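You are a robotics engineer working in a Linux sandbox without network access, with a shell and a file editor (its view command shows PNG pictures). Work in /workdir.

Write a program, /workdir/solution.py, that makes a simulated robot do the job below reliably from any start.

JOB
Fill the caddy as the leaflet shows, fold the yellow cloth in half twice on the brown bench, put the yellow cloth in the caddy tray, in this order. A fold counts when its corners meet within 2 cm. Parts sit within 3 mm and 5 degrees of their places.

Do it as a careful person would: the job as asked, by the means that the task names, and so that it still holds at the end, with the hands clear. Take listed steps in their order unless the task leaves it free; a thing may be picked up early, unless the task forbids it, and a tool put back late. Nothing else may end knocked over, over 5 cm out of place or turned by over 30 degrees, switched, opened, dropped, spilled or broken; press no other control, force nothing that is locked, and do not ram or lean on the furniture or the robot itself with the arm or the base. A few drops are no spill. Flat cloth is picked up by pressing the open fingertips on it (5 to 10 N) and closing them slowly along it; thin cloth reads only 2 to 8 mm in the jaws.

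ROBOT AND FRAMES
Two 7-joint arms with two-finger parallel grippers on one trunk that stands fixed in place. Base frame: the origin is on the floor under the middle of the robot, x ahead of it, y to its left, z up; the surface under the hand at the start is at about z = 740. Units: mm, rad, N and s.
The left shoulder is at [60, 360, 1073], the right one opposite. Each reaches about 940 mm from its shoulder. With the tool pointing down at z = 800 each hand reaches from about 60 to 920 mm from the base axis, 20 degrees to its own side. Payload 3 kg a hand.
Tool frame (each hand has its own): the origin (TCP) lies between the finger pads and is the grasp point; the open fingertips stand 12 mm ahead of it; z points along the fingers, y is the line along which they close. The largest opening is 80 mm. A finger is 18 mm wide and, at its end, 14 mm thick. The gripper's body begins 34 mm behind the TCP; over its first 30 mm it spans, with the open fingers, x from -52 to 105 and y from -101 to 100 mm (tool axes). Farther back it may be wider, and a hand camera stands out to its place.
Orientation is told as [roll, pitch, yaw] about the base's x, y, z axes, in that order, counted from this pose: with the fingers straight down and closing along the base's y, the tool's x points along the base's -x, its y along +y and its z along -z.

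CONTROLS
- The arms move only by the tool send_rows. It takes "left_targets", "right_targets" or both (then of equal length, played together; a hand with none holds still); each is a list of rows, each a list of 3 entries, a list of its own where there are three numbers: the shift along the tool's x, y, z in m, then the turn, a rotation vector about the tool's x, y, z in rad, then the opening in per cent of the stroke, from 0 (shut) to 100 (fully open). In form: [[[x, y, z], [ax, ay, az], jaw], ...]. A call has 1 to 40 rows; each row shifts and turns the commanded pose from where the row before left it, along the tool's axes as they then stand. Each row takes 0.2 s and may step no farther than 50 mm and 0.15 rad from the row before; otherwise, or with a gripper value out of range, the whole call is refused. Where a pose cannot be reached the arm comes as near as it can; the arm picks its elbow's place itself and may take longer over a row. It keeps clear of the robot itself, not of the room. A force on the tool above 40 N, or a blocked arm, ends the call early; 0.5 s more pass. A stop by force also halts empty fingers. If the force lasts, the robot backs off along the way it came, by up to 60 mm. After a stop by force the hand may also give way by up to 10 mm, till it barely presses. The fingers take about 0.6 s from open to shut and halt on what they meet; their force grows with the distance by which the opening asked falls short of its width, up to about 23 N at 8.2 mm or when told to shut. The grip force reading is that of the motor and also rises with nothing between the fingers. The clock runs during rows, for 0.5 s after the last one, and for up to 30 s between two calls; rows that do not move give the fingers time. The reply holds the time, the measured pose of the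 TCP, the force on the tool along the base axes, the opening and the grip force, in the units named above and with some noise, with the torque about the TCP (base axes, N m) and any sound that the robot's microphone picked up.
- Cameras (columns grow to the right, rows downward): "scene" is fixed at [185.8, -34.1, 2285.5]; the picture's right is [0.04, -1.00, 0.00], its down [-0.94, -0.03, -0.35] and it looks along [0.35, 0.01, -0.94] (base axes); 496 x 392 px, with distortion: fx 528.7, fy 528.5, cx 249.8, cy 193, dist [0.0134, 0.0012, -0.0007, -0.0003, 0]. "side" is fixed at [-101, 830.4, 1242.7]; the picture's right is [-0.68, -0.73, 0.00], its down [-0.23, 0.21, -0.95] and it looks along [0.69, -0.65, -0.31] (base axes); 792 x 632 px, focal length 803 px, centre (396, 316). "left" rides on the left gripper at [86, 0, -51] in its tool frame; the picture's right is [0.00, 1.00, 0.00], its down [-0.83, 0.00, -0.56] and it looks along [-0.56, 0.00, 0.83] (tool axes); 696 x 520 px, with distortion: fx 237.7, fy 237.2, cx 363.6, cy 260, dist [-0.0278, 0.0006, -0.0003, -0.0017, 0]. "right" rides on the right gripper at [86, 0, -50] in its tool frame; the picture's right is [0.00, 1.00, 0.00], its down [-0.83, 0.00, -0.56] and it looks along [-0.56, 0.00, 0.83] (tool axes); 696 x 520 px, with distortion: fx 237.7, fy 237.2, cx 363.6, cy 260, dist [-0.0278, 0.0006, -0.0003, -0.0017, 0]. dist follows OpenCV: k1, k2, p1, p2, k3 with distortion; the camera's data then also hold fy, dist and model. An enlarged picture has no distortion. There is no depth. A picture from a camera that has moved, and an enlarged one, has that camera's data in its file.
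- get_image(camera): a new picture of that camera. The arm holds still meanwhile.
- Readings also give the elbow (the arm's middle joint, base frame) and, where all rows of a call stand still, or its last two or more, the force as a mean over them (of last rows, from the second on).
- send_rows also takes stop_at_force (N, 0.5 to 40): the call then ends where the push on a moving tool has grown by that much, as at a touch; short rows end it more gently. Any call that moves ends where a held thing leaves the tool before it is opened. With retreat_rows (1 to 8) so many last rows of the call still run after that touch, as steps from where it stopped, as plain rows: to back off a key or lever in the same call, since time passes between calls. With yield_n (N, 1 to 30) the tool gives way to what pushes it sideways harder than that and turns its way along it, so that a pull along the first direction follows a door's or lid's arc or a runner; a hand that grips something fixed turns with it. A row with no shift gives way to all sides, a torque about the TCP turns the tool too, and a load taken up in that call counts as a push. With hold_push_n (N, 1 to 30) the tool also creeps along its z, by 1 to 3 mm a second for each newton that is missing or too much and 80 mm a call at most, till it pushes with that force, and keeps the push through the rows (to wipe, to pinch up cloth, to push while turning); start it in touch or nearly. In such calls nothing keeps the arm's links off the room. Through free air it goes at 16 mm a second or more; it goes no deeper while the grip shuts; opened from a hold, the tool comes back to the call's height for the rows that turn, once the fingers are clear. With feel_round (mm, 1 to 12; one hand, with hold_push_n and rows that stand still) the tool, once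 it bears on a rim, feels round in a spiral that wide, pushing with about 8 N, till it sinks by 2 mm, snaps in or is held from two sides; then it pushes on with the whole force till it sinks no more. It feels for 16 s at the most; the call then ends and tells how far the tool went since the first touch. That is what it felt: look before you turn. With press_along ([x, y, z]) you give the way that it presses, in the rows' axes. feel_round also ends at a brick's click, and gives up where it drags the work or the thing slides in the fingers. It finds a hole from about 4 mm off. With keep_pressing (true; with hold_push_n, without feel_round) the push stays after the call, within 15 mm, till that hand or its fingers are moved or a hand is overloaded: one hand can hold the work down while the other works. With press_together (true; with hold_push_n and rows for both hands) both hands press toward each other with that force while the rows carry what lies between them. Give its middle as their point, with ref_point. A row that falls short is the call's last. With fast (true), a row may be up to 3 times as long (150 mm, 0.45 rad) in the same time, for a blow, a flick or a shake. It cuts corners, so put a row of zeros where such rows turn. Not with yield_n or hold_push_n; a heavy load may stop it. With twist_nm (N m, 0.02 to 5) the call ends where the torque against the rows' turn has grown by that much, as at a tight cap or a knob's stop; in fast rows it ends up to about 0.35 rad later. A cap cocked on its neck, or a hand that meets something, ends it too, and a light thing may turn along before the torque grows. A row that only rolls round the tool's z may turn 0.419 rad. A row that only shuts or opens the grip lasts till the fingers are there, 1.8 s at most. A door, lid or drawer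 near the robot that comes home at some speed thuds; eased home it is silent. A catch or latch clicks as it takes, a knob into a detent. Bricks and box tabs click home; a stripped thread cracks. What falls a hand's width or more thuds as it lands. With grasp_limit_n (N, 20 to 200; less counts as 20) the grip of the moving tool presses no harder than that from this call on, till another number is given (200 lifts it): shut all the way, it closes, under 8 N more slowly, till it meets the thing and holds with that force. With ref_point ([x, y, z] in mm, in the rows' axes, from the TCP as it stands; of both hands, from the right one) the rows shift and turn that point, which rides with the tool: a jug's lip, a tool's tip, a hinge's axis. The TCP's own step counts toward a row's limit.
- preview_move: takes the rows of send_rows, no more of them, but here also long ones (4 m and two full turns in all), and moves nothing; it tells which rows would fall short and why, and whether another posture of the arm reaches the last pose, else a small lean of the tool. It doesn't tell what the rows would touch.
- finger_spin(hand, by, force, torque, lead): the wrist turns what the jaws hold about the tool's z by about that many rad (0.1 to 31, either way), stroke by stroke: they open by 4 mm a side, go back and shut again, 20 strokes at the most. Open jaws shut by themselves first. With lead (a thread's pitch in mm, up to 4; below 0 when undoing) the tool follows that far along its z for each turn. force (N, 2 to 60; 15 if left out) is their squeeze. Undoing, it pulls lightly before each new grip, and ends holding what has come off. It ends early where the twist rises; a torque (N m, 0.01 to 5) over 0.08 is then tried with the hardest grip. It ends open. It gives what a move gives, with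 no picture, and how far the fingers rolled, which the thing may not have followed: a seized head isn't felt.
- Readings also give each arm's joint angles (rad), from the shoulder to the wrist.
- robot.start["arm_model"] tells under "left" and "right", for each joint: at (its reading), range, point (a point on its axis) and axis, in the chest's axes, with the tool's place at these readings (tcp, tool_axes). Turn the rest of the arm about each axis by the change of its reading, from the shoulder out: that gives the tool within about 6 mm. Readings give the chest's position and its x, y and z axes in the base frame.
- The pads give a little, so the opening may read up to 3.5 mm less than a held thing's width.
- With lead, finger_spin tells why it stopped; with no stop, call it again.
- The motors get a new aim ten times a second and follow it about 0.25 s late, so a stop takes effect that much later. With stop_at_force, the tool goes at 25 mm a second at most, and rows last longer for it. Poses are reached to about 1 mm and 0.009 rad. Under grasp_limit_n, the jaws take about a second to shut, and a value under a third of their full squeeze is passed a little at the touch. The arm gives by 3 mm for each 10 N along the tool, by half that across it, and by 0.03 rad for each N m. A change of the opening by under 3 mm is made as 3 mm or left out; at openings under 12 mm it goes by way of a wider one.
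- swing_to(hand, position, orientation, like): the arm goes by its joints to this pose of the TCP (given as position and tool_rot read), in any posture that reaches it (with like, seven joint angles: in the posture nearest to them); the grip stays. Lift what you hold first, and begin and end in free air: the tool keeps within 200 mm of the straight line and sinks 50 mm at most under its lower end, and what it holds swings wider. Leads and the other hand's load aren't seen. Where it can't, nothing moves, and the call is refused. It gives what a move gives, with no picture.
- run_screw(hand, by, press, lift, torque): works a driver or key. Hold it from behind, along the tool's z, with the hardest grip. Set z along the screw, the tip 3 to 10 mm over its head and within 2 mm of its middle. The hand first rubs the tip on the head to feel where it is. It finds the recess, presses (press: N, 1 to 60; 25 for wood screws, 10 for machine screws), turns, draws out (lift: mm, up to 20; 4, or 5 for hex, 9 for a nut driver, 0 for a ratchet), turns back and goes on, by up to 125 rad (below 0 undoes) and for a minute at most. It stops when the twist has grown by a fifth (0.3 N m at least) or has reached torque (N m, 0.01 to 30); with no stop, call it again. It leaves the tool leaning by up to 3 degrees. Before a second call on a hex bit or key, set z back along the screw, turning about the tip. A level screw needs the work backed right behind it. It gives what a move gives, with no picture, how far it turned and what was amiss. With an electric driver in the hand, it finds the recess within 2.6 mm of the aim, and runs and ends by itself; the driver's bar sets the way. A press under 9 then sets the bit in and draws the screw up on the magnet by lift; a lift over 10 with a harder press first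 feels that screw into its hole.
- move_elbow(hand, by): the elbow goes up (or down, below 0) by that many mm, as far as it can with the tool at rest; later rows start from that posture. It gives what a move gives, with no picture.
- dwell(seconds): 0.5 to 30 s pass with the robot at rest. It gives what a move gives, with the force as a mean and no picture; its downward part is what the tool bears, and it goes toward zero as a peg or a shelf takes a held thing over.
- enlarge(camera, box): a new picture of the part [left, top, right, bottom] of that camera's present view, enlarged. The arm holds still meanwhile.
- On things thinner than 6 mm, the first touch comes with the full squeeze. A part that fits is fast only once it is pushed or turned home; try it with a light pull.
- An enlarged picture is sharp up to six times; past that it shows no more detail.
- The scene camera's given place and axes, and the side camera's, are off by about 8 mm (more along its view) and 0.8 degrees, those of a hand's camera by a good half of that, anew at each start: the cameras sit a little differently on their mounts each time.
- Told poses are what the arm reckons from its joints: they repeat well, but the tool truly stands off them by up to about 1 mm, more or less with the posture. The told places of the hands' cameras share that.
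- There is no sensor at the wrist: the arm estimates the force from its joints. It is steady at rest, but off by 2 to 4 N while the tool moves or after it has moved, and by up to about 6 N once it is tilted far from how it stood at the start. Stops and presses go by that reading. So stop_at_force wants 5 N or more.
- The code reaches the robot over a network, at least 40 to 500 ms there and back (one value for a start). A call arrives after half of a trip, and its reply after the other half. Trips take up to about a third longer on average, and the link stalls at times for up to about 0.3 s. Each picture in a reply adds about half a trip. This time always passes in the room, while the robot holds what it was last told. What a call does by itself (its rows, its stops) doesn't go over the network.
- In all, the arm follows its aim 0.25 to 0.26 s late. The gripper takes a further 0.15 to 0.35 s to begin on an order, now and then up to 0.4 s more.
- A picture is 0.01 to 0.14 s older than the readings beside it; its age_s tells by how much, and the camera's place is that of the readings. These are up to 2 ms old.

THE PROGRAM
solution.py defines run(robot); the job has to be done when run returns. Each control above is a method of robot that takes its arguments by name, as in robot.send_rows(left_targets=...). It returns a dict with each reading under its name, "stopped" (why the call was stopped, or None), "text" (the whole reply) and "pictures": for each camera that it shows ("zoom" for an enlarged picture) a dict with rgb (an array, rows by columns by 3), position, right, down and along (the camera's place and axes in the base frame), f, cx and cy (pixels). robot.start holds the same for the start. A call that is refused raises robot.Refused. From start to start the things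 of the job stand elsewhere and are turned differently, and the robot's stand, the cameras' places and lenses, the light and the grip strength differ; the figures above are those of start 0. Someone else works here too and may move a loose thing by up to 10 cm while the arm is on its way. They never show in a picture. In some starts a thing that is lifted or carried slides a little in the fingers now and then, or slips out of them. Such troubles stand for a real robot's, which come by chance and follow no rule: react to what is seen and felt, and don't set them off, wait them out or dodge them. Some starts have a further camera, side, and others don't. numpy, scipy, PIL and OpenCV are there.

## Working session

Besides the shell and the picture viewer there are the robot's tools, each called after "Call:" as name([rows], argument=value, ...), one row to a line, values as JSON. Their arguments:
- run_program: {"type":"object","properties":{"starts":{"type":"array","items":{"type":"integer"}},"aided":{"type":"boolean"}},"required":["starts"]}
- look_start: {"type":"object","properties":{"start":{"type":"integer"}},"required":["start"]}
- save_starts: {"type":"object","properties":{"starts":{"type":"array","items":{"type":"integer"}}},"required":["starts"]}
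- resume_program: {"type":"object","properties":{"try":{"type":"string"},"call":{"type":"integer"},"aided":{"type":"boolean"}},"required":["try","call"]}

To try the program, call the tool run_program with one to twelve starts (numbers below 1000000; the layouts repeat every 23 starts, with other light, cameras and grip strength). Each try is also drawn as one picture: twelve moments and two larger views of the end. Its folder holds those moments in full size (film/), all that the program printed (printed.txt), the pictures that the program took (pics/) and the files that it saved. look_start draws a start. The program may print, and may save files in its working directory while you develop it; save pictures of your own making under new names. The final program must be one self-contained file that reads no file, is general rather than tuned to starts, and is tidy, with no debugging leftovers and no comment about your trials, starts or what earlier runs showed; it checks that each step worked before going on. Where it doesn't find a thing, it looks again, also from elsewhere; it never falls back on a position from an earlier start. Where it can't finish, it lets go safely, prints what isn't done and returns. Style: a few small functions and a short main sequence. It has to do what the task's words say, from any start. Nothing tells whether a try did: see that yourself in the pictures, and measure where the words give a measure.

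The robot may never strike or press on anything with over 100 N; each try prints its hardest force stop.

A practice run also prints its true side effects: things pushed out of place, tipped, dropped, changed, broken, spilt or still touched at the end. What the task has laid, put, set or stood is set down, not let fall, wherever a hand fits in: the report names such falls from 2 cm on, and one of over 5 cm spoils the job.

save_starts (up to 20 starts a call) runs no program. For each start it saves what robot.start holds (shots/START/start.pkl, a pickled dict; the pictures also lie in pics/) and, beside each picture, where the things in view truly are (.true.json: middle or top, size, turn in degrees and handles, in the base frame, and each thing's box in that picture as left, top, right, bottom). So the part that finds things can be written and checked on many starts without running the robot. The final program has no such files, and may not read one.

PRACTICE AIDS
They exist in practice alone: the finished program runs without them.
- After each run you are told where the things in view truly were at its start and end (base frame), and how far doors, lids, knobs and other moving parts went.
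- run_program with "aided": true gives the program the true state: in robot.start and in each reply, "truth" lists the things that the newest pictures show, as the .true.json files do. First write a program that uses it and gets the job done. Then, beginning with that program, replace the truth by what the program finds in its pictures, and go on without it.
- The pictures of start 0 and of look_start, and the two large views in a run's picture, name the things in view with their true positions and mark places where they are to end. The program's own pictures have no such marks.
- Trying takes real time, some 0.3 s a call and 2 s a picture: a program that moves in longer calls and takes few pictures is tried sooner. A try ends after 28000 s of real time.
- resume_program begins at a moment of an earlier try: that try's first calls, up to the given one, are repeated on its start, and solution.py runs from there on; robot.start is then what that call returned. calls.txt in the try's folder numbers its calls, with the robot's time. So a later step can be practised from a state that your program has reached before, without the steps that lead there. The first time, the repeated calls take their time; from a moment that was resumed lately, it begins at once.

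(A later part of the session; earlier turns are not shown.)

```bash
cd /workdir && cat dev/items.py
```

```text
# ---------------------------------------------------------------- the parts and the caddy

# Mean and spread of each colour, as View.tint gives it.
COLOURS = {
    "amber": ((0.26, -0.35, -0.80), (0.13, 0.19, 0.33)), "cream": ((-0.09, 0.04, 0.15), (0.05, 0.06, 0.28)),
    "black": ((-0.13, 0.16, -0.90), (0.08, 0.09, 0.50)), "bristle": ((-0.07, -0.03, 0.20), (0.04, 0.06, 0.25)),
    "metal": ((-0.16, 0.16, 0.05), (0.06, 0.08, 0.32)), "red": ((0.75, -0.05, -0.65), (0.25, 0.12, 0.35)),
    "orange": ((0.33, -0.52, -0.30), (0.14, 0.24, 0.38)), "green": ((-0.38, 0.03, -0.45), (0.13, 0.09, 0.45)),
    "blue": ((-0.47, 0.60, -0.35), (0.17, 0.20, 0.45)), "white": ((-0.16, 0.15, 0.38), (0.06, 0.07, 0.22)),
}
BLOCK = BENCH + 28
SEAT = BENCH + 8


def likeness(view, colour):
    """A map of how much each pixel looks like the colour."""
    if colour not in view.maps:
        mean, spread = COLOURS[colour]
        view.maps[colour] = (np.exp(-(((view.tint - mean) / spread) ** 2).sum(2) / 3) * view.open).astype(np.float32)
    return view.maps[colour]


def round_the_axis(z, r, ways):
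    """Points (or directions) with the given heights and radii, each in all the level ways."""
    return (z[:, None, None] * UP + r[:, None, None] * ways).reshape(-1, 3)


def across_rings(points, eye):
    """The outward way across the pictures of circles round the z axis."""
    way = unit(np.cross(np.cross(UP, points), points - eye))
    return way * np.sign((way[:, :2] * points[:, :2]).sum(1))[:, None]


class Part:
    """A solid of revolution. outline lists (height, radius, colour of the piece that ends there) from the foot up."""

    brighter = False

    def __init__(self, name, hole, hold, outline):
        self.name, self.hole, self.bore, self.hold = name, vec(*hole[:2], 0), hole[2], hold
        self.corners = vec((0, 0), *[o[:2] for o in outline])
        colours = np.array([o[2] for o in outline])
        steps = np.diff(self.corners, axis=0)
        self.faces = unit(steps[:, ::-1] * [-1, 1])
        self.banded = colours[1:] != colours[:-1]
        counts = np.ceil(norm(steps) / 8).astype(int) * (norm(steps) > 2)
        piece = np.repeat(np.arange(len(steps)), counts)
        share = np.concatenate([(np.arange(n) + 0.5) / max(n, 1) for n in counts])
        self.z, self.r = (self.corners[piece] + share[:, None] * steps[piece]).T
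        self.nz, self.nr = self.faces[piece].T
        self.points, self.normals = round_the_axis(self.z, self.r, circle(14)), round_the_axis(self.nz, self.nr, circle(14))
        self.areas = np.repeat(self.r * norm(steps)[piece] / counts[piece], 14)
        self.colours = np.repeat(colours[piece], 14)
        self.height, self.radius = self.corners.max(0)
        self.width = 2 * self.r[np.abs(self.z - hold) < 11].max()
        self.opening = min(80, self.width + 24)

    def scores(self, view, foot, shifts, axes=LEVEL):
        """How well the picture's colours agree with the part at each shift from foot."""
        points, normals = foot + self.points @ axes.T, self.normals @ axes.T
        facing = (normals * unit(view.eye - points)).sum(1)
        weight = self.areas * facing * (facing > 0.3) * (points[:, 2] > BLOCK * (foot[2] == SEAT))
        total, shares = np.zeros(len(shifts)), 1e-9
        for colour in set(self.colours[weight > 0]):
            alike, mine = likeness(view, colour), self.colours == colour
            inside, rim = mine & (weight > 0), mine & (np.abs(facing) < 0.25) & (self.areas > 12)
            share = np.sqrt(weight[inside].sum())
            total += sample(alike, view.pixels(shifts[:, None] + points[inside])) @ weight[inside] / share
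            if rim.any():
                total -= share * sample(alike, view.pixels(shifts[:, None] + points[rim] + 4 * normals[rim])).mean(1)
            shares += share
        return total / shares

    def contour(self, eye):
        """Points on the flanks, rims and colour borders that show from eye, and the ways across them (own axes)."""
        cos = (self.r - self.nz * (eye[2] - self.z) / (self.nr + 1e-9)) / (norm(eye[:2]) + 1e-9)
        on = np.abs(cos) < 0.9
        angle = np.arctan2(eye[1], eye[0]) + np.arccos(cos[on])[:, None] * [-1, 1]
        ways = np.stack([np.cos(angle), np.sin(angle), 0 * angle], -1)
        rims = round_the_axis(*self.corners[1:-1].T, circle(32))
        below, above = ((round_the_axis(*f.T, circle(32)) * unit(eye - rims)).sum(1) for f in (self.faces[:-1], self.faces[1:]))
        bend = self.faces[1:, 0] * self.faces[:-1, 1] - self.faces[1:, 1] * self.faces[:-1, 0]
        rims = rims[(below * above < 0) & np.repeat(bend > 0.4, 32) | (np.minimum(below, above) > 0.3) & np.repeat(self.banded, 32)]
        return (np.vstack([round_the_axis(self.z[on], self.r[on], ways), rims]),
                np.vstack([round_the_axis(self.nz[on], self.nr[on], ways), across_rings(rims, eye)]))

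    def box(self, foot, axes=LEVEL, margin=8):
        return foot + np.vstack([(self.radius + margin) * circle(8) + z * UP for z in (-margin, self.height + margin)]) @ axes.T


class Hole:
    """The rim of a part's hole; it is looked for and measured like a part."""

    brighter = True

    def __init__(self, radius):
        self.radius = radius

    def scores(self, view, centre, shifts):
        inner, outer = (view.pixels(centre + shifts[:, None] + (self.radius + d) * circle(20)) for d in (-2.2, 2.2))
        step = (sample(view.tint[..., 2], outer) - sample(view.tint[..., 2], inner)) * view.shows(outer) * view.shows(inner)
        return np.clip(step / 0.3, -1, 1).mean(1) - 0.3

    def contour(self, eye):
        return self.radius * circle(48), across_rings(self.radius * circle(48), eye)


# In the leaflet's order: the hole's place from the caddy's middle with its radius, the height to grip at, the outline.
PARTS = [
    Part("oil bottle", (-78, 40, 20.45), 96, [
        (0, 19.7, "amber"), (23.2, 20.4, "amber"), (60.3, 20.4, "cream"), (65.4, 19.8, "amber"), (83.5, 10, "amber"),
        (83.6, 12.1, "black"), (100, 11.8, "black"), (100, 0, "black")]),
    Part("wax brush", (-76, -40, 10.45), 96, [
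        (0, 9.8, "red"), (31, 9.9, "red"), (58.5, 7.9, "red"), (74.5, 9.8, "red"), (74.6, 10.4, "metal"), (92.3, 10.4, "metal"),
        (108, 11.5, "bristle"), (118.3, 9.2, "bristle"), (121, 0, "bristle")]),
    Part("touch-up pen", (-76.2, -103, 8.4), 92, [
        (0, 7.9, "orange"), (28.9, 8.3, "orange"), (70.4, 8.4, "cream"), (78.7, 8.6, "orange"), (111.6, 8.5, "orange"),
        (111.6, 0, "orange")]),
    Part("wax tin", (-135.8, 85, 27.45), 36, [
        (0, 26.3, "metal"), (3.7, 27.2, "metal"), (31.6, 27, "green"), (42.6, 27.5, "metal"), (43, 24.1, "metal"), (43, 0, "green")]),
    Part("filler stick", (-138.9, -5, 14.5), 60, [
        (0, 13.9, "blue"), (21.1, 14.4, "blue"), (46.3, 14.6, "cream"), (77.3, 14.5, "blue"), (77.3, 0, "blue")]),
    Part("graphite puffer", (-139.1, -84.8, 12.5), 66, [
        (0, 11.8, "black"), (23.1, 12.3, "black"), (55.3, 12.5, "metal"), (62.3, 11.7, "black"), (68.3, 7.2, "black"),
        (76.5, 7.1, "white"), (79, 3.8, "white"), (96, 2, "white"), (96, 0, "white")]),
]
HOLE = {part: Hole(part.bore) for part in PARTS}
SEEN = 0.25


def fit(residuals, start):
    return least_squares(residuals, start, loss="soft_l1", f_scale=0.2).x


def search(thing, view, place, span, step=2.0):
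    """The best place for a standing part or a hole within span of place, and its score."""
    shifts = square(span, step)
    scores = thing.scores(view, place, shifts)
    return place + shifts[scores.argmax()], scores.max()


def sight(thing, view, place, reach, axes=LEVEL):
    """The thing's own edge points that the view shows, and the planes in which it shows them."""
    points, across = thing.contour((view.eye - place) @ axes)
    found, planes = view.edges(place + points @ axes.T, across @ axes.T, reach, thing.brighter)
    return points[found], planes


def refine(thing, view, place):
    """Fits a standing part or a hole to the edges near its place."""
    for reach in (2.5, 1.2, 0.7):
        points, planes = sight(thing, view, place, reach)
        place = place + at(fit(lambda d: np.r_[view.miss(place + at(d, 0) + points, planes), 0.1 * d], np.zeros(2)), 0)
    return place


def fit_pose(part, view, foot, axes, spread):
    """Fits a part's foot and axes to its edges. spread: how far they may shift (mm) and turn (rad) along their axes."""
    def pose(x):
        turned = axes @ turn(at(x[3:] * spread[3:], 0))
        return foot + axes @ (x[:3] * spread[:3]) + part.hold * (axes - turned)[:, 2], turned

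    def residuals(x):
        place, turned = pose(x)
        return np.r_[view.miss(place + points @ turned.T, planes), 0.25 * x]

    x = np.zeros(5)
    for reach in (3, 2, 1.2, 0.7):
        points, planes = sight(part, view, pose(x)[0], reach, pose(x)[1])
        x = fit(residuals, x)
    return pose(x)


def fit_caddy(views, free, middle, axes):
    """Fits the caddy's middle and axes to the rims of its free holes."""
    def residuals(x):
        turned = turn(x[3] / 100 * UP) @ axes
        misses = [view.miss(middle + x[:3] + turned @ p.hole + points, planes) for view, p, points, planes in rims]
        return np.concatenate(misses + [x * [0.05, 0.05, 0.5, 0.5]])

    x = np.zeros(4)
    for reach in (2.5, 1.2, 0.6):
        rims = [(view, p, *sight(HOLE[p], view, middle + x[:3] + turn(x[3] / 100 * UP) @ axes @ p.hole, reach)) for view in views for p in free]
        x = fit(residuals, x)
    return middle + x[:3], turn(x[3] / 100 * UP) @ axes


def scan_for(part, views):
    """Searches the whole bench for a standing part; returns its foot and the score."""
    best = None, -1.0
    for view in views:
        for tile in grid(np.arange(580, 1000, 100), np.arange(-800, 900, 100)) + BENCH * UP:
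            if norm((tile - view.eye)[:2]) < 560 and view.shows(view.pixels(tile + square(50, 50))).any():
                best = max(best, search(part, view, tile, 50, 5 if part.radius < 15 else 8.3), key=lambda b: b[1])
    return best


def scan_for_caddy(views, free):
    """Searches for the pattern of the free holes; returns the caddy's middle, its axes and the score."""
    xs, ys = np.arange(400, 1100, 2.0), np.arange(-1000, 500, 2.0)
    best = None, None, -1.0
    for view in views:
        px = view.pixels(grid(xs, ys).reshape(len(xs), -1, 3) + BLOCK * UP)
        light, shown = sample(view.tint[..., 2], px), view.shows(px)
        rims = {}
        for part in free:
            rims[part] = 0
            for c in circle(16)[:, :2]:
                inner, outer = (np.rint(-c * (part.bore + d) / 2).astype(int) for d in (-3.5, 3.5))
                step = (np.roll(light, outer, (0, 1)) - np.roll(light, inner, (0, 1))) * np.roll(shown, outer, (0, 1))
                rims[part] = rims[part] + np.clip(step / 0.3, -1, 1) * np.roll(shown, inner, (0, 1)) / 16
        for yaw in np.radians(np.arange(-40, 41, 2)):
            axes = turn(yaw * UP)
            total = sum(np.roll(rims[p], np.rint(-axes @ p.hole / 2).astype(int)[:2], (0, 1)) for p in free) / len(free)
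            i, j = np.unravel_index(total.argmax(), total.shape)
            best = max(best, (vec(xs[i], ys[j], BLOCK), axes, total[i, j] - 0.3 - 0.02 * abs(yaw)), key=lambda b: b[2])
    return best


def calibrate(views, places):
    """Solves for both hand cameras' mounts and for the places of the things that their views show."""
    sightings = []
    for view in views:
        for thing, place in places.items():
            if norm(place - view.eye) < 480:
                found, score = search(thing, view, place, 22)
                if score > SEEN:
                    sightings.append((view, thing, *sight(thing, view, refine(thing, view, found), 0.7)))
    things, spread = list(places), vec(4, 4, 4, 0.007, 0.007, 0.007)

    def unpack(x):
        return ({h: x[6 * k:6 * k + 6] * spread for k, h in enumerate(HANDS)},
                {t: places[t] + at(x[12 + 2 * k:], 0) for k, t in enumerate(things)})

    def residuals(x):
        mounts, where = unpack(x)
        for view in views:
            view.remount(mounts[view.hand])
        misses = [view.miss(where[thing] + points, planes) for view, thing, points, planes in sightings]
        return np.concatenate(misses + [x[:12], x[12:] / 20])

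    mounts, where = unpack(fit(residuals, np.zeros(12 + 2 * len(things))))
    for view in views:
        view.remount(mounts[view.hand])
    return mounts, where
```

```bash
cd /workdir && cat dev/fill.py dev/e3.py dev/dbg.py
```

```text
# ---------------------------------------------------------------- what is where

class Scene:
    """The last seen places: the parts' feet, the caddy, and points on the cloth and the leaflet."""

    def __init__(self):
        self.feet, self.seated = {}, []
        self.caddy, self.caddy_axes = None, LEVEL
        self.clutter = np.zeros((0, 3))

    def hole(self, part):
        return self.caddy + self.caddy_axes @ part.hole

    def caddy_points(self):
        top = grid(np.linspace(-170, 170, 18), np.linspace(-125, 125, 14))
        return self.caddy + (top + 17 * UP * (top[:, :1] > -55)) @ self.caddy_axes.T

    def obstacles(self, without=None):
        """Balls (x, y, z, radius) that fill the standing parts and the clutter."""
        balls = [np.column_stack([foot + p.z[:, None] * UP, p.r]) for p, foot in self.feet.items() if p is not without]
        return np.vstack(balls + [np.column_stack([self.clutter, np.full(len(self.clutter), -6)])])


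def yellow(view):
    return ((view.tint[..., 1] < -0.27) & (view.tint[..., 0] < 0.02 - 0.12 * view.tint[..., 1])).astype(np.float32)


def find_clutter(views):
    """Points on the heaped cloth and on the leaning leaflet."""
    ground = grid(np.arange(530, 1100, 12), np.arange(-900, 900, 12)) + BENCH * UP
    points = []
    for view in views:
        cloth = cv2.erode(yellow(view), np.ones((3, 3)))
        near = ground[norm((ground - view.eye)[:, :2]) < 420]
        points += [near[sample(cloth, view.pixels(near + 25 * UP)) > 0.5] + h * UP for h in (20, 50)]
        white = cv2.erode((likeness(view, "white") > 0.3).astype(np.float32), np.ones((5, 5)))
        sheet = ground[(sample(white, view.pixels(ground)) > 0.5) & (ground[:, 0] > 880) & (np.abs(ground[:, 1] - view.eye[1]) < 350)]
        if len(sheet) > 20:
            points.append(sheet + 1.5 * (sheet[:, :1] - np.percentile(sheet[:, 0], 3)) * UP)
    return np.vstack(points)


def viewpoint(hand, target, yaw, height, back=0.0):
    """A reachable pose from which the hand's camera has the target in the open part of its picture."""
    axes = aim(yaw)
    position = at(target, height) - back * turn(yaw * UP)[:, 0]
    while spare_reach(hand, position, axes) < 25:
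        position += 10 * unit(at(shoulder(hand) - position, 0))
    return position, axes, 80


def parked(hand):
    return vec(470, 540 * SIDE[hand], 1060), aim(), 80


def look_with_both(bot, poses):
    bot.both({h: [poses[h], poses[h]] for h in HANDS})
    return [bot.look(h) for h in HANDS]


def survey(bot, scene):
    """Finds the parts that are still loose, the caddy, and the clutter; looks from more places if need be."""
    loose = [p for p in PARTS if p not in scene.seated]
    views, found, caddy = [], {p: (None, -1.0) for p in loose}, (None, None, -1.0)
    for x, left, right, z in ((670, 380, -400, 1100), (600, 130, -200, 1130), (680, 560, -560, 1020), (720, 230, -170, 1000)):
        new = look_with_both(bot, {"left": (vec(x, left, z), aim(), 80), "right": (vec(x, right, z), aim(), 80)})
        views += new
        found = {p: max(found[p], scan_for(p, new), key=lambda f: f[1]) for p in loose}
        if loose:
            caddy = max(caddy, scan_for_caddy(new, loose), key=lambda c: c[2])
        if len(views) > 2 and caddy[2] > SEEN and all(score > SEEN + 0.1 for _, score in found.values()):
            break
    log("survey", len(views), {p.name: (f[0].round(), round(f[1], 2)) for p, f in found.items()}, caddy[0], caddy[2])
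    if caddy[2] < SEEN:
        raise Trouble("the caddy was not found")
    scene.caddy, scene.caddy_axes = caddy[:2]
    scene.feet = {p: at(scene.hole(p), SEAT) for p in scene.seated}
    scene.feet.update({p: foot for p, (foot, score) in found.items() if score > SEEN})
    scene.clutter = find_clutter(views)
    return views


def align_caddy(scene, holes):
    """Fits the caddy's pose to measured holes {part: centre}."""
    seen, model = vec(*holes.values()), vec(*[p.hole for p in holes])
    if len(holes) > 1:
        a, b = model - model.mean(0), seen - seen.mean(0)
        scene.caddy_axes = turn(np.arctan2(np.cross(a, b)[:, 2].sum(), (a * b).sum()) * UP)
    scene.caddy = seen.mean(0) - scene.caddy_axes @ model.mean(0)


def calibrate_cameras(bot, scene, views):
    """Views the parts and the holes from several sides and corrects the hand cameras' told places."""
    targets = {"left": np.median(list(scene.feet.values()), axis=0), "right": np.mean([scene.hole(p) for p in PARTS], 0)}
    for turned, height, back in ((1.0, 0, 30), (0.0, -30, 0), (-1.1, 0, 30)):
        views = views + look_with_both(bot, {
            h: viewpoint(h, targets[h], turned * SIDE[h], height + (975 if h == "left" else 930), back - 40 * (h == "right")) for h in HANDS})
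    bot.mount, where = calibrate(views, {**scene.feet, **{HOLE[p]: scene.hole(p) for p in PARTS}})
    scene.feet = {p: where[p] for p in scene.feet}
    align_caddy(scene, {p: where[HOLE[p]] for p in PARTS})
    log("mount", bot.mount, scene.caddy, scene.caddy_axes[1, 0], {p.name: f.round(1) for p, f in scene.feet.items()})


# ---------------------------------------------------------------- choosing grips

# Boxes round the gripper's body, its camera and the wrist, in tool axes with y mirrored.
HULL = vec(((-52, 0, -110), (40, 103, -34)), ((40, 0, -110), (105, 26, -38)), ((100, 0, -115), (130, 26, -66)), ((-56, 0, -270), (56, 56, -100)))
TILTS = np.radians([0, 8, 15, 22, 28, 33, 37, 41, -12, -24, -34, -42])


def clearance(position, axes, boxes, balls):
    q = (balls[:, :3] - position) @ axes
    q[:, 1] = np.abs(q[:, 1])
    return (norm(np.maximum(np.maximum(boxes[:, :1] - q, q - boxes[:, 1:]), 0)) - balls[:, 3]).min(initial=100)


def best_yaw(hand, scene, part, foot, tilt, opening):
    """The yaw with the most room for holding the part at this foot and tilt, and its merit (about mm of room)."""
    position = foot + part.hold * UP
    balls, caddy = scene.obstacles(part), np.column_stack([scene.caddy_points(), np.zeros(18 * 14)])
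    balls, caddy = (b[norm(b[:, :3] - position) < 260] for b in (balls, caddy))
    y = opening / 2
    fingers = vec(((-10, 0, -14), (10, y + 15, 12)), ((-12, 0, -34), (12, y + 40, -10)))
    best = 0.0, -100.0
    for off in np.radians(np.arange(-90, 191, 10)):
        yaw = bearing(hand, position) - SIDE[hand] * off
        axes = aim(yaw, tilt)
        reach = spare_reach(hand, position, axes)
        if reach < 0 or abs(yaw + 0.9 * SIDE[hand]) > 3.0:
            continue
        camera = position + axes @ vec(105, 0, -38)
        room = min(clearance(position, axes, np.vstack([HULL, fingers]), balls), clearance(position, axes, HULL, caddy),
                   camera[2] - BENCH + 4 if camera[0] > 480 else 100, 30)
        merit = min(room, 9 + 0.25 * room) - 2.5 * abs(off) - 0.3 * max(0, 20 - reach) - 8 * abs(tilt) * abs(np.sin(off))
        best = max(best, (yaw, merit), key=lambda b: b[1])
    return best


def plan_carry(hand, scene, part, goal):
    """(merit, hand, tilt, yaw at the part, yaw at the goal) for carrying the part upright to the goal."""
    plans = [(-100.0, hand, 0, 0, 0)]
    for tilt in TILTS:
        there, merit = best_yaw(hand, scene, part, goal, tilt, part.width + 12)
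        if merit > plans[0][0]:
            here, merit_here = best_yaw(hand, scene, part, scene.feet[part], tilt, part.opening)
            plans.append((min(merit, merit_here) + 0.1 * max(merit, merit_here) - 7 * abs(tilt - 0.15), hand, tilt, here, there))
    return max(plans, key=lambda p: p[0])


def relay_spots(scene, part):
    """Free places on the bench that both hands reach, the best first."""
    spots = grid(np.arange(575, 760, 20), np.arange(-240, 260, 20)) + BENCH * UP
    things = np.vstack([scene.obstacles(part)[:, :3], scene.caddy_points()])
    room = norm((spots[:, None] - things)[..., :2]).min(1) - part.radius
    far = np.maximum(*[norm((spots - shoulder(h))[:, :2]) for h in HANDS])
    merit = np.minimum(room, 90) - 0.6 * np.maximum(far - 740, 0) - 0.02 * far - 1000 * (room < 25)
    return spots[np.argsort(-merit)[:13:4]]


def plan_step(scene, part):
    """The next carry for a part: into its hole, or to where the other hand can take it on."""
    seat = at(scene.hole(part), SEAT)
    direct = max((plan_carry(h, scene, part, seat) for h in HANDS), key=lambda p: p[0])
    if direct[0] > 5:
        return direct, seat
    relay = max(((plan_carry(h, scene, part, spot), spot) for spot in relay_spots(scene, part) for h in HANDS), key=lambda p: p[0][0])
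    plan, goal = (direct, seat) if direct[0] > 0 and (direct[0] > relay[0][0] - 3 or norm(relay[1] - scene.feet[part]) < 90) else relay
    if plan[0] < -15:
        raise Trouble(f"the {part.name} cannot be reached")
    return plan, goal


# ---------------------------------------------------------------- filling the caddy

CARRY = BENCH + 148


def other(hand):
    return HANDS[hand == "left"]


def go(bot, hand, *path):
    """Moves one hand along a path while the other one stays out of the way."""
    paths = {hand: path}
    if norm(bot.pos(other(hand)) - parked(other(hand))[0]) > 20:
        paths[other(hand)] = [parked(other(hand))]
    stopped = bot.both(paths)
    if stopped or norm(bot.pos(hand) - path[-1][0]) > 8:
        raise Trouble(f"the {hand} hand did not get there: {stopped}")


def refresh(scene, view):
    """Follows the loose parts that this view shows in a new place."""
    for part, foot in list(scene.feet.items()):
        if part not in scene.seated and view.shows(view.pixels(part.box(foot, margin=0))).mean() > 0.6:
            found, score = search(part, view, foot, 9, 3)
            if score < SEEN:
                found, score = search(part, view, foot, 120, 5)
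                if score > SEEN + 0.1:
                    log("MOVED", part.name, foot, found, score)
                    scene.feet[part] = search(part, view, found, 6)[0]


def spot(bot, scene, part, hand, closely):
    """Measures a standing part from where the hand is; None if it is no longer at its place."""
    view, foot = bot.look(hand), scene.feet[part]
    refresh(scene, view)
    found, score = search(part, view, foot, 12)
    log("spot", part.name, found, round(score, 2))
    if score < SEEN - 0.1 * closely or scene.feet[part] is not foot:
        if scene.feet[part] is foot:
            del scene.feet[part]
        return None
    scene.feet[part] = refine(part, view, found)
    return scene.feet[part]


def rise(bot, hand, z=BENCH + 190):
    if bot.pos(hand)[2] < z - 5:
        bot.move(hand, (at(bot.pos(hand), z), None, None))


def pick(bot, scene, part, hand, axes):
    """Grips a standing part, looking at it on the way down. Returns whether it is in the fingers."""
    planned = scene.feet[part]
    high = BENCH + 170 - 60 * min(axes[2, 0], 0)
    go(bot, hand, (at(bot.pos(hand), max(bot.pos(hand)[2], high)), None, None), *[(at(planned, high), axes, part.opening)] * 2)
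    for z in (BENCH + part.hold + 28, BENCH + part.hold, None):
        foot = spot(bot, scene, part, hand, z is None)
        if foot is None or norm(foot - planned) > 14:
            return False
        if z is None:
            break
        go(bot, hand, (at(foot, bot.pos(hand)[2]), axes, None), (at(foot, z + 5), axes, None), (at(foot, z), axes, None))
    bot.settle(hand, foot + part.hold * UP, axes, 1.5)
    bot.grip(hand, 0)
    log("gripped", bot.gap(hand), bot.pos(hand) - foot, bot.force(hand), tr(bot, part))
    return abs(bot.gap(hand) - part.width + 1) < 4


def in_tool(bot, hand, foot, axes):
    return bot.rot(hand).T @ (foot - bot.pos(hand)), bot.rot(hand).T @ axes


def in_base(bot, hand, held):
    return bot.pos(hand) + bot.rot(hand) @ held[0], bot.rot(hand) @ held[1]


def tool_pose(held, foot, axes):
    """The tool's pose that stands the held part upright at foot, with about the given axes."""
    axes = turn(np.cross(axes @ held[1][:, 2], UP)) @ axes
    return foot - axes @ held[0], axes, None


def follow_slide(bot, hand, part, held, view, also):
    """Measures how the part now sits in the fingers, in an enlarged view that includes the points also."""
    foot, axes = in_base(bot, hand, held)
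    slides = -np.arange(-6, 36, 1.5)[:, None] * axes[:, 2]
    best = None, None, -1.0
    for pitch in np.radians([0, -3, 3, -7, 7, -12, 12]):
        turned = axes @ turn([0, pitch, 0])
        place = foot + part.hold * (axes - turned)[:, 2]
        scores = part.scores(view, place, slides, turned) - 0.5 * abs(pitch)
        best = max(best, (place + slides[scores.argmax()], turned, scores.max()), key=lambda b: b[2])
    close = bot.look(hand, np.vstack([part.box(*best[:2], 4), also]))
    new = fit_pose(part, close, *best[:2], vec(2, 0.6, 4, 0.006, 0.02))
    log("slide", round(best[2], 2), axes.T @ (best[0] - foot), "->", axes.T @ (new[0] - foot), np.degrees(axes.T @ new[1][:, 2])[:2], new[0], tr(bot, part))
    return in_tool(bot, hand, *new), close


def find_hole(scene, part, view):
    """Updates the caddy's place from a view above the part's hole."""
    free, shifts = [p for p in PARTS if p not in scene.seated], square(12, 1.5)
    scores = sum(np.maximum(HOLE[p].scores(view, scene.hole(p), shifts), 0) for p in free)
    if scores.max() < 0.1 * len(free) + 0.05:
        scene.caddy = None
        raise Trouble("the caddy is no longer at its place")
    return free, scene.caddy + shifts[scores.argmax()]


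def lower(bot, hand, held, foot, axes, above):
    """Lowers the held part toward foot till it touches; returns how far above foot it stopped."""
    near = tool_pose(held, at(foot, above), axes)
    bot.move(hand, near, step=14)
    bot.settle(hand, *near[:2], 0.3)
    log("near", bot.pos(hand) - near[0])
    bot.move(hand, tool_pose(held, foot - 3 * UP, axes), step=5, stop_at_force=6)
    return in_base(bot, hand, held)[0][2] - foot[2]


def insert(bot, scene, part, hand, held, axes):
    """Lowers the held part into its hole; if it meets the rim, lifts it, looks and tries a little to one side."""
    for nudge in ((0, 0), (0, 0), (1.3, 0), (-1.3, 0), (0, 1.2), (0, -1.2), (2.6, 0), (-2.6, 0)):
        go(bot, hand, *[tool_pose(held, scene.hole(part) + (42 + k) * UP, axes) for k in (2, 0)])
        view = bot.look(hand)
        free, middle = find_hole(scene, part, view)
        held, close = follow_slide(bot, hand, part, held, view, scene.hole(part) + (part.bore + 6) * circle(8))
        middle, scene.caddy_axes = fit_caddy([view, close], free, middle, scene.caddy_axes)
        log("caddy", middle, middle - scene.caddy)
        scene.caddy = at(middle, BLOCK)
        seat = at(scene.hole(part), SEAT) + turn(yaw_of(hand, axes) * UP) @ at(nudge, 0)
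        short = lower(bot, hand, held, seat, axes, BLOCK + 12)
        log("INSERT", part.name, nudge, round(short, 1), bot.force(hand), tr(bot, part))
        if short < 5:
            return at(scene.hole(part), SEAT)
        rise(bot, hand, bot.pos(hand)[2] + 25)
    raise Trouble(f"the {part.name} does not go into its hole")


def stand(bot, part, hand, held, foot, axes):
    """Stands the held part on the bench."""
    for _ in range(3):
        go(bot, hand, *[tool_pose(held, foot + (42 + k) * UP, axes) for k in (2, 0)])
        held, _ = follow_slide(bot, hand, part, held, bot.look(hand), bot.pos(hand))
        short = lower(bot, hand, held, foot, axes, BENCH + 14)
        log("stand", round(short, 1), tr(bot, part))
        if short < 5:
            break
    return foot


def carry(bot, scene, part, plan, goal):
    """Takes a part to the goal: its hole, or a place on the bench."""
    _, hand, tilt, here, there = plan
    log("PLAN", part.name, np.round(plan[0], 1), hand, np.degrees(plan[2:]).round(), goal)
    if pick(bot, scene, part, hand, aim(here, tilt)):
        foot, upright = scene.feet.pop(part), turn(here * UP)
        view = bot.look(hand, part.box(foot))
        new = fit_pose(part, view, foot, upright, vec(3, 3, 0.7, 0.012, 0.008))
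        log("A", upright.T @ (new[0] - foot), np.degrees(upright.T @ new[1][:, 2])[:2], new[0], tr(bot, part))
        held, axes = in_tool(bot, hand, *new), aim(there, tilt)
        go(bot, hand, (at(bot.pos(hand), CARRY + part.hold), None, None), tool_pose(held, at(goal, CARRY), axes))
        if goal[2] == SEAT:
            scene.feet[part] = insert(bot, scene, part, hand, held, axes)
            scene.seated.append(part)
        else:
            scene.feet[part] = stand(bot, part, hand, held, goal, axes)
    bot.grip(hand, max(bot.jaw[hand], part.width + 12))
    rise(bot, hand)
    log("left", tr(bot, part))


def fill_caddy(bot, scene):
    calibrate_cameras(bot, scene, survey(bot, scene))
    for part in PARTS:
        for _ in range(6):
            if part not in scene.feet or scene.caddy is None:
                survey(bot, scene)
            if part in scene.feet:
                try:
                    carry(bot, scene, part, *plan_step(scene, part))
                except Trouble as trouble:
                    log("TROUBLE", trouble, bot.gap("left"), bot.gap("right"), tr(bot, part))
                    bot.call("dwell", seconds=2)
                    log("TROUBLE", tr(bot, part))
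                    for hand in HANDS:
                        bot.grip(hand, 80)
                        rise(bot, hand)
                    survey(bot, scene)
            if part in scene.seated or part not in scene.feet:
                break


def run(robot):
    bot, scene = Bot(robot), Scene()
    fill_caddy(bot, scene)
    bot.look("right")


# ---- dev only
import pickle, traceback, time
LOG = []
VIEWS = []
BOT = [None]
np.set_printoptions(suppress=True, linewidth=200, precision=2)


def log(*a):
    LOG.append(f"[{BOT[0].state['time_s']:.0f} c{BOT[0].calls}] " + " ".join(str(x) for x in a).replace("array", "").replace("np.float64", "").replace("np.float32", ""))
    open("log.txt", "w").write("\n".join(LOG) + "\n")


def truth(bot, key):
    for t in bot.state.get("truth") or []:
        if t["name"].endswith(key):
            return t


def tr(bot, part):
    t = truth(bot, part.name.split()[-1])
    return t and f"TRUE {t['centre']} tilt {t['tilt']} z {t['foot_top_z']}"


def trc(bot):
    t = truth(bot, "cloth")
    return t and f"TRUE {[[int(x) for x in c] for c in t['own_corners']]} open {t['lies_open']} top {t['top_z']}"


_call, _look, _init = Bot.call, Bot.look, Bot.__init__


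def call_(self, name, **args):
    r = _call(self, name, **args)
    self.calls += 1
    if r.get("stopped") and "as much as was asked" not in r["stopped"]:
        log("STOPPED", r["stopped"][:200])
    return r


def look_(self, *a, **k):
    v = _look(self, *a, **k)
    pic = dict(v.picture)
    pic["rgb"] = cv2.imencode(".png", pic["rgb"])[1]
    VIEWS.append(dict(pic=pic, hand=v.hand, tool=v.tool, mount=self.mount.get(v.hand), truth=self.state.get("truth"), call=self.calls, t=self.state["time_s"]))
    return v


def init_(self, robot):
    self.calls = 0
    BOT[0] = self
    _init(self, robot)


Bot.call, Bot.look, Bot.__init__ = call_, look_, init_
_run = run


def run(robot):
    t0 = time.time()
    try:
        _run(robot)
    except Exception:
        log(traceback.format_exc())
        print(traceback.format_exc()[-300:])
    log("real", round(time.time() - t0))
    pickle.dump(VIEWS, open("views.pkl", "wb"))
```

Call:
run_program(starts=[0,1,3,7,9,18], aided=true)

```text
start 0: the program ran to its end; ended at 359 s after 245 calls; force stops 0; side effects: none; picture: runs/007_start0/film.png
truly, at the start (base frame, mm): door oil bottle middle [622.0, 206.0, 790.0], turned 21.0 degrees; round wax brush middle [636.0, 292.0, 800.0], turned -100.0 degrees; touch-up pen middle [712.0, 299.0, 796.0], turned -69.0 degrees; small wax tin middle [884.0, 330.0, 761.0], turned 20.0 degrees; filler stick middle [683.0, 347.0, 779.0], turned 173.0 degrees; lock graphite puffer middle [798.0, 406.0, 788.0], turned -1.0 degrees; yellow cloth middle [791.0, 4.0, 765.0], its own corners [[752.0, -11.0, 741.0], [830.0, -107.0, 746.0], [752.0, -44.0, 779.0], [753.0, 143.0, 741.0]], 20% lying open; brown bench top [871.0, 0.0, 740.0], turned -90.0 degrees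; caddy tray top [790.0, -320.0, 748.0], turned -90.0 degrees; plywood caddy middle [730.0, -320.0, 762.0], turned -90.0 degrees
truly, at the end (base frame, mm): door oil bottle middle [653.0, -280.0, 798.0], turned -16.0 degrees; round wax brush middle [654.0, -361.0, 808.0], turned -109.0 degrees; touch-up pen middle [655.0, -424.0, 804.0], turned -29.0 degrees; small wax tin middle [594.0, -235.0, 769.0], turned -19.0 degrees; filler stick middle [591.0, -325.0, 787.0], turned 107.0 degrees; lock graphite puffer middle [668.0, 99.0, 752.0], turned 4.0 degrees; yellow cloth middle [791.0, 4.0, 765.0], its own corners [[752.0, -11.0, 741.0], [830.0, -107.0, 746.0], [752.0, -44.0, 779.0], [753.0, 143.0, 741.0]], 20% lying open; brown bench top [871.0, 0.0, 740.0], turned -90.0 degrees; caddy tray top [790.0, -320.0, 748.0], turned -90.0 degrees; plywood caddy middle [730.0, -320.0, 762.0], turned -90.0 degrees

start 1: the program ran to its end; ended at 353 s after 311 calls; force stops 1, the hardest at 46 N; side effects: none; picture: runs/007_start1/film.png
truly, at the start (base frame, mm): door oil bottle middle [587.0, 335.0, 790.0], turned 36.0 degrees; round wax brush middle [849.0, 415.0, 800.0], turned -83.0 degrees; touch-up pen middle [739.0, 313.0, 796.0], turned -101.0 degrees; small wax tin middle [785.0, 642.0, 761.0], turned 128.0 degrees; filler stick middle [945.0, 463.0, 779.0], turned -108.0 degrees; lock graphite puffer middle [665.0, 331.0, 788.0], turned -121.0 degrees; yellow cloth middle [746.0, 227.0, 760.0], its own corners [[691.0, 232.0, 741.0], [744.0, 120.0, 741.0], [753.0, 212.0, 796.0], [802.0, 356.0, 741.0]], 25% lying open; brown bench top [871.0, 150.0, 740.0], turned -90.0 degrees; caddy tray top [790.0, -170.0, 748.0],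 turned -90.0 degrees; plywood caddy middle [730.0, -170.0, 762.0], turned -90.0 degrees
truly, at the end (base frame, mm): door oil bottle middle [652.0, -130.0, 798.0], turned -1.0 degrees; round wax brush middle [655.0, -209.0, 808.0], turned -140.0 degrees; touch-up pen middle [654.0, -274.0, 804.0], turned -108.0 degrees; small wax tin middle [594.0, -85.0, 769.0], turned 65.0 degrees; filler stick middle [592.0, -176.0, 787.0], turned 179.0 degrees; lock graphite puffer middle [599.0, -364.0, 752.0], turned -179.0 degrees; yellow cloth middle [746.0, 227.0, 760.0], its own corners [[691.0, 232.0, 741.0], [744.0, 120.0, 741.0], [753.0, 212.0, 796.0], [803.0, 356.0, 741.0]], 25% lying open; brown bench top [871.0, 150.0, 740.0], turned -90.0 degrees; caddy tray top [790.0, -170.0, 748.0], turned -90.0 degrees; plywood caddy middle [730.0, -170.0, 762.0], turned -90.0 degrees

start 3: the program ran to its end; ended at 218 s after 168 calls; force stops 0; side effects: none; picture: runs/007_start3/film.png
truly, at the start (base frame, mm): door oil bottle middle [695.0, 53.0, 790.0], turned -146.0 degrees; round wax brush middle [807.0, 117.0, 800.0], turned -95.0 degrees; touch-up pen middle [716.0, 190.0, 796.0], turned -69.0 degrees; small wax tin middle [614.0, 143.0, 761.0], turned -130.0 degrees; filler stick middle [587.0, 46.0, 779.0], turned 30.0 degrees; lock graphite puffer middle [621.0, 292.0, 788.0], turned -128.0 degrees; yellow cloth middle [761.0, -119.0, 761.0], its own corners [[713.0, -96.0, 741.0], [705.0, -219.0, 743.0], [727.0, -140.0, 796.0], [818.0, 14.0, 741.0]], 23% lying open; brown bench top [871.0, -150.0, 740.0], turned -90.0 degrees; caddy tray top [790.0, -470.0, 748.0], turned -90.0 degrees; plywood caddy middle [730.0, -470.0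, 762.0], turned -90.0 degrees
truly, at the end (base frame, mm): door oil bottle middle [652.0, -430.0, 798.0], turned 174.0 degrees; round wax brush middle [654.0, -510.0, 808.0], turned -112.0 degrees; touch-up pen middle [654.0, -574.0, 804.0], turned -39.0 degrees; small wax tin middle [596.0, -385.0, 769.0], turned 158.0 degrees; filler stick middle [591.0, -474.0, 787.0], turned -10.0 degrees; lock graphite puffer middle [591.0, -555.0, 796.0], turned -157.0 degrees; yellow cloth middle [761.0, -119.0, 761.0], its own corners [[713.0, -96.0, 741.0], [705.0, -219.0, 743.0], [727.0, -140.0, 796.0], [818.0, 14.0, 741.0]], 23% lying open; brown bench top [871.0, -150.0, 740.0], turned -90.0 degrees; caddy tray top [790.0, -470.0, 748.0], turned -90.0 degrees; plywood caddy middle [730.0, -470.0, 762.0], turned -90.0 degrees

start 7: the program ran to its end; ended at 306 s after 201 calls; force stops 0; side effects: none; picture: runs/007_start7/film.png
truly, at the start (base frame, mm): door oil bottle middle [708.0, 239.0, 790.0], turned -61.0 degrees; round wax brush middle [823.0, 245.0, 800.0], turned -53.0 degrees; touch-up pen middle [794.0, 165.0, 796.0], turned -64.0 degrees; small wax tin middle [932.0, 228.0, 761.0], turned 172.0 degrees; filler stick middle [565.0, 262.0, 779.0], turned -127.0 degrees; lock graphite puffer middle [663.0, 86.0, 788.0], turned 143.0 degrees; yellow cloth middle [796.0, -79.0, 766.0], its own corners [[746.0, -61.0, 747.0], [756.0, -187.0, 741.0], [731.0, -101.0, 759.0], [780.0, 44.0, 741.0]], 20% lying open; brown bench top [871.0, -150.0, 740.0], turned -90.0 degrees; caddy tray top [790.0, -470.0, 748.0], turned -90.0 degrees; plywood caddy middle [730.0, -470.0, 762.0], turned -90.0 degrees
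truly, at the end (base frame, mm): door oil bottle middle [652.0, -430.0, 798.0], turned -111.0 degrees; round wax brush middle [654.0, -509.0, 808.0], turned 154.0 degrees; touch-up pen middle [655.0, -572.0, 804.0], turned -179.0 degrees; small wax tin middle [594.0, -386.0, 769.0], turned 134.0 degrees; filler stick middle [591.0, -475.0, 787.0], turned -180.0 degrees; lock graphite puffer middle [644.0, 36.0, 752.0], turned -84.0 degrees; yellow cloth middle [796.0, -79.0, 766.0], its own corners [[746.0, -61.0, 747.0], [756.0, -187.0, 741.0], [731.0, -101.0, 759.0], [780.0, 44.0, 741.0]], 20% lying open; brown bench top [871.0, -150.0, 740.0], turned -90.0 degrees; caddy tray top [790.0, -470.0, 748.0], turned -90.0 degrees; plywood caddy middle [730.0, -470.0, 762.0], turned -90.0 degrees; leaflet middle [1062.0, -284.0, 873.0], turned -77.0 degrees

start 9: the program ran to its end; ended at 305 s after 202 calls; force stops 0; side effects: none; picture: runs/007_start9/film.png
truly, at the start (base frame, mm): door oil bottle middle [800.0, 435.0, 790.0], turned 40.0 degrees; round wax brush middle [848.0, 355.0, 800.0], turned -79.0 degrees; touch-up pen middle [748.0, 219.0, 796.0], turned -56.0 degrees; small wax tin middle [639.0, 415.0, 761.0], turned -4.0 degrees; filler stick middle [636.0, 116.0, 779.0], turned 147.0 degrees; lock graphite puffer middle [625.0, 224.0, 788.0], turned -115.0 degrees; yellow cloth middle [830.0, 56.0, 766.0], its own corners [[778.0, 51.0, 743.0], [857.0, -56.0, 741.0], [784.0, -4.0, 782.0], [820.0, 205.0, 762.0]], 21% lying open; brown bench top [871.0, -50.0, 740.0], turned -90.0 degrees; caddy tray top [790.0, -370.0, 748.0], turned -90.0 degrees; plywood caddy middle [730.0, -370.0, 762.0], turned -90.0 degrees
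truly, at the end (base frame, mm): door oil bottle middle [652.0, -330.0, 798.0], turned 7.0 degrees; round wax brush middle [655.0, -409.0, 808.0], turned 155.0 degrees; touch-up pen middle [654.0, -473.0, 804.0], turned -175.0 degrees; small wax tin middle [594.0, -285.0, 769.0], turned -60.0 degrees; filler stick middle [591.0, -375.0, 787.0], turned 106.0 degrees; lock graphite puffer middle [591.0, -456.0, 796.0], turned -134.0 degrees; yellow cloth middle [830.0, 56.0, 766.0], its own corners [[778.0, 51.0, 743.0], [857.0, -56.0, 741.0], [784.0, -4.0, 782.0], [820.0, 205.0, 762.0]], 21% lying open; brown bench top [871.0, -50.0, 740.0], turned -90.0 degrees; caddy tray top [790.0, -370.0, 748.0], turned -90.0 degrees; plywood caddy middle [730.0, -370.0, 762.0], turned -90.0 degrees

start 18: the program ran to its end; ended at 331 s after 234 calls; force stops 0; side effects: none; picture: runs/007_start18/film.png
truly, at the start (base frame, mm): door oil bottle middle [765.0, 155.0, 790.0], turned -111.0 degrees; round wax brush middle [778.0, 39.0, 800.0], turned -121.0 degrees; touch-up pen middle [684.0, -129.0, 796.0], turned -83.0 degrees; small wax tin middle [774.0, -84.0, 761.0], turned -4.0 degrees; filler stick middle [615.0, -69.0, 779.0], turned 54.0 degrees; lock graphite puffer middle [854.0, 17.0, 788.0], turned 108.0 degrees; yellow cloth middle [747.0, -298.0, 766.0], its own corners [[696.0, -299.0, 743.0], [745.0, -418.0, 741.0], [705.0, -345.0, 800.0], [769.0, -152.0, 741.0]], 20% lying open; brown bench top [871.0, -350.0, 740.0], turned -90.0 degrees; caddy tray top [790.0, -670.0, 748.0], turned -90.0 degrees; plywood caddy middle [730.0, -670.0, 762.0], turned -90.0 degrees
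truly, at the end (base frame, mm): door oil bottle middle [652.0, -629.0, 798.0], turned 169.0 degrees; round wax brush middle [654.0, -709.0, 808.0], turned 159.0 degrees; touch-up pen middle [655.0, -772.0, 804.0], turned -158.0 degrees; small wax tin middle [590.0, -586.0, 780.0], turned -64.0 degrees; filler stick middle [591.0, -675.0, 787.0], turned 26.0 degrees; lock graphite puffer middle [591.0, -756.0, 796.0], turned 104.0 degrees; yellow cloth middle [747.0, -298.0, 766.0], its own corners [[696.0, -299.0, 743.0], [745.0, -418.0, 741.0], [705.0, -345.0, 800.0], [769.0, -152.0, 741.0]], 20% lying open; brown bench top [871.0, -350.0, 740.0], turned -90.0 degrees; caddy tray top [790.0, -670.0, 748.0], turned -90.0 degrees; plywood caddy middle [730.0, -670.0, 762.0], turned -90.0 degrees
```

```bash
cd /workdir && cut -c1-260 runs/007_start0/log.txt | tail -75
```

```text
[146 c97] spot wax tin [892.38 326.83 740.  ] 0.22
[149 c99] gripped 54.0 [-0.43 -0.78 35.9 ] [0.  0.9 0.9] TRUE [883.0, 329.0, 761.0] tilt 0 z [740.0, 783.0]
[149 c100] A [-4.   -0.42  1.82] [-0.09  0.01] [882.02 330.   741.82] TRUE [883.0, 329.0, 761.0] tilt 0 z [740.0, 783.0]
[151 c101] STOPPED stopped in row 4 (left hand): the held thing left the tool; the commanded pose is now the measured one
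[151 c101] TROUBLE the left hand did not get there: stopped in row 4 (left hand): the held thing left the tool; the commanded pose is now the measured one 0.0 79.7 TRUE [884.0, 329.0, 761.0] tilt 0 z [740.0, 783.0]
[154 c102] TROUBLE TRUE [884.0, 329.0, 761.0] tilt 0 z [740.0, 783.0]
[165 c111] survey 4 {'wax tin': (([888., 333., 740.]), (0.52)), 'filler stick': (([680., 350., 740.]), (0.85)), 'graphite puffer': (([800., 405., 740.]), (0.63))} [ 730. -322.  768.] 0.699999988079071
[165 c111] PLAN wax tin 13.5 left [ 15.  -2. -48.] [ 594.2 -237.   748. ]
[173 c113] spot wax tin [884.1 329.  740. ] 0.68
[175 c115] spot wax tin [887.9  329.26 740.  ] 0.6
[177 c117] spot wax tin [889.45 329.35 740.  ] 0.44
[179 c118] gripped 54.3 [-0.86  0.31 37.4 ] [0.8 0.8 0.7] TRUE [884.0, 329.0, 762.0] tilt 0 z [740.0, 783.0]
[179 c119] A [-2.71  0.73  1.52] [0.53 0.02] [883.58 330.01 741.52] TRUE [884.0, 329.0, 762.0] tilt 0 z [740.0, 783.0]
[182 c120] STOPPED stopped in row 9 (left hand): the held thing left the tool; the commanded pose is now the measured one
[182 c120] TROUBLE the left hand did not get there: stopped in row 9 (left hand): the held thing left the tool; the commanded pose is now the measured one 0.0 79.7 TRUE [820.0, 207.0, 761.0] tilt 0 z [740.0, 783.0]
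[185 c121] TROUBLE TRUE [820.0, 207.0, 761.0] tilt 0 z [740.0, 783.0]
[196 c130] survey 4 {'wax tin': (([821., 208., 740.]), (0.62)), 'filler stick': (([680., 350., 740.]), (0.86)), 'graphite puffer': (([800., 405., 740.]), (0.64))} [ 730. -320.  768.] 0.6983620524406433
[196 c130] PLAN wax tin 13.0 left [ 15. -11. -48.] [ 594.2 -235.   748. ]
[203 c132] spot wax tin [819.3 208.1 740. ] 0.7
[205 c134] spot wax tin [822.17 207.91 740.  ] 0.46
[207 c136] spot wax tin [833.57 199.51 740.  ] 0.32
[210 c138] gripped 54.0 [ 0.44  0.06 36.6 ] [-0.1  0.4  0.5] TRUE [820.0, 206.0, 761.0] tilt 0 z [740.0, 783.0]
[210 c139] A [-4.87  0.15  1.48] [-0.26  0.61] [819.72 206.44 741.48] TRUE [820.0, 206.0, 761.0] tilt 0 z [740.0, 783.0]
[216 c143] slide 0.34 [0. 0. 3.] -> [-2.08  0.95  2.83] [-3.33 -0.79] [ 592.81 -233.64  813.14] TRUE [594.0, -236.0, 830.0] tilt 0 z [808.0, 851.0]
[216 c143] caddy [ 730.35 -317.23  769.78] [0.35 2.77 1.78]
[221 c147] near [ 0.21 -0.94  0.11]
[223 c148] INSERT wax tin (0, 0) 6.0 [-0.6  1.1  1.9] TRUE [596.0, -236.0, 771.0] tilt 3 z [747.0, 794.0]
[226 c152] slide 0.36 [-1.88 -0.    1.55] -> [ 0.86 -0.15 -2.52] [3.05 0.09] [ 594.85 -234.04  807.46] TRUE [596.0, -237.0, 827.0] tilt 3 z [803.0, 850.0]
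[226 c152] caddy [ 730.56 -317.34  770.1 ] [ 0.21 -0.11  2.1 ]
[230 c156] near [-0.09  0.05  0.49]
[233 c157] INSERT wax tin (0, 0) 2.2 [ 0.7 -0.2  1.6] TRUE [595.0, -235.0, 770.0] tilt 0 z [748.0, 791.0]
[236 c159] left TRUE [595.0, -235.0, 769.0] tilt 0 z [748.0, 791.0]
[236 c159] PLAN filler stick 18.1 left [  8.  -1. -35.] [575.   0. 740.]
[241 c161] spot filler stick [684. 346. 740.] 0.71
[243 c163] spot filler stick [683.52 346.9  740.  ] 0.68
[245 c165] spot filler stick [686.44 347.07 740.  ] 0.61
[247 c166] gripped 28.1 [-0.48  1.25 60.3 ] [-0.9 -0.4  0.5] TRUE [683.0, 348.0, 779.0] tilt 0 z [740.0, 818.0]
[247 c167] A [-0.71  1.08  1.  ] [-0.17  0.18] [684.19 347.94 741.  ] TRUE [683.0, 348.0, 779.0] tilt 0 z [740.0, 818.0]
[253 c171] slide 0.44 [ 0.   0.  -1.5] -> [-0.71  0.44  0.35] [-0.47  0.04] [575.96   0.28 782.45] TRUE [576.0, 0.0, 820.0] tilt 0 z [781.0, 859.0]
[258 c175] near [-0.31 -0.08  0.76]
[259 c176] stand 1.6 TRUE [575.0, -2.0, 779.0] tilt 1 z [740.0, 818.0]
[262 c178] left TRUE [575.0, -1.0, 779.0] tilt 0 z [740.0, 818.0]
[262 c178] PLAN filler stick 12.1 right [28. 35.  4.] [ 591.68 -323.07  748.  ]
[270 c180] spot filler stick [575.  -2. 740.] 0.64
[272 c182] spot filler stick [577.08  -2.6  740.  ] 0.58
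[274 c184] spot filler stick [579.96   1.8  740.  ] 0.51
[276 c185] gripped 28.1 [-0.94 -0.83 60.  ] [2.5 0.4 1.5] TRUE [575.0, -2.0, 779.0] tilt 0 z [740.0, 818.0]
[276 c186] A [-0.7  -0.55  1.04] [-1.49 -0.22] [576.69  -2.22 741.04] TRUE [575.0, -2.0, 779.0] tilt 0 z [740.0, 818.0]
[281 c190] slide 0.3 [0. 0. 0.] -> [ 0.49 -0.2  -0.14] [-0.45  0.11] [ 592.37 -323.32  809.31] TRUE [592.0, -322.0, 848.0] tilt 2 z [808.0, 887.0]
[281 c190] caddy [ 729.9  -321.23  768.07] [-0.66 -3.89  0.07]
[286 c194] near [-0.82  0.24 -1.29]
[288 c195] INSERT filler stick (0, 0) 19.4 [1.9 0.6 0.1] TRUE [592.0, -326.0, 806.0] tilt 2 z [766.0, 845.0]
[292 c199] slide 0.29 [ 0.  -0.   1.5] -> [ 0.19 -0.18  0.1 ] [-0.06  0.04] [ 591.56 -327.43  811.31] TRUE [591.0, -326.0, 850.0] tilt 2 z [810.0, 889.0]
[292 c199] caddy [ 730.04 -321.02  768.46] [0.15 0.21 0.46]
[297 c203] near [-0.13 -0.73 -0.89]
[299 c204] INSERT filler stick (0, 0) 19.9 [0.8 0.1 1. ] TRUE [591.0, -326.0, 807.0] tilt 2 z [767.0, 846.0]
[301 c208] slide 0.27 [0. 0. 0.] -> [ 0.09 -0.25 -0.07] [-0.03 -0.04] [ 590.87 -325.91  810.14] TRUE [591.0, -324.0, 848.0] tilt 2 z [809.0, 888.0]
[301 c208] caddy [ 730.19 -321.14  768.34] [ 0.15 -0.12  0.34]
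[306 c212] near [ 0.3  -0.17  0.44]
[309 c213] INSERT filler stick (1.3, 0) 1.0 [ 0.7 -1.1  1.8] TRUE [592.0, -325.0, 787.0] tilt 2 z [748.0, 827.0]
[312 c215] left TRUE [591.0, -325.0, 787.0] tilt 0 z [748.0, 826.0]
[312 c215] PLAN graphite puffer 18.1 left [  8.   3. -35.] [575.   0. 740.]
[317 c217] spot graphite puffer [798. 405. 740.] 0.71
[319 c219] spot graphite puffer [800.21 406.06 740.  ] 0.68
[321 c221] spot graphite puffer [801.02 406.11 740.  ] 0.61
[324 c223] gripped 23.0 [-0.16  0.04 67.  ] [ 1.4 -0.9  0.1] TRUE [798.0, 406.0, 788.0] tilt 0 z [740.0, 836.0]
[324 c224] A [-0.42 -0.06  0.63] [0.2  0.32] [799.05 406.18 740.63] TRUE [798.0, 406.0, 788.0] tilt 0 z [740.0, 836.0]
[328 c225] STOPPED stopped in row 13 (left hand): the held thing left the tool; the commanded pose is now the measured one
[328 c225] TROUBLE the left hand did not get there: stopped in row 13 (left hand): the held thing left the tool; the commanded pose is now the measured one 0.0 79.9 TRUE [669.0, 98.0, 753.0] tilt 90 z [736.0, 770.0]
[331 c226] TROUBLE TRUE [668.0, 99.0, 752.0] tilt 90 z [735.0, 769.0]
[348 c240] survey 8 {'graphite puffer': (([ 670., -245.,  740.]), (0.33))} [ 730. -324.  768.] 0.699999988079071
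[348 c240] PLAN graphite puffer 1.0 right [-24.  51.  35.] [575.   0. 740.]
[356 c242] spot graphite puffer [ 658. -239.  740.] 0.0
[359 c244] left TRUE [668.0, 99.0, 752.0] tilt 90 z [735.0, 769.0]
[359 c245] real 603
```

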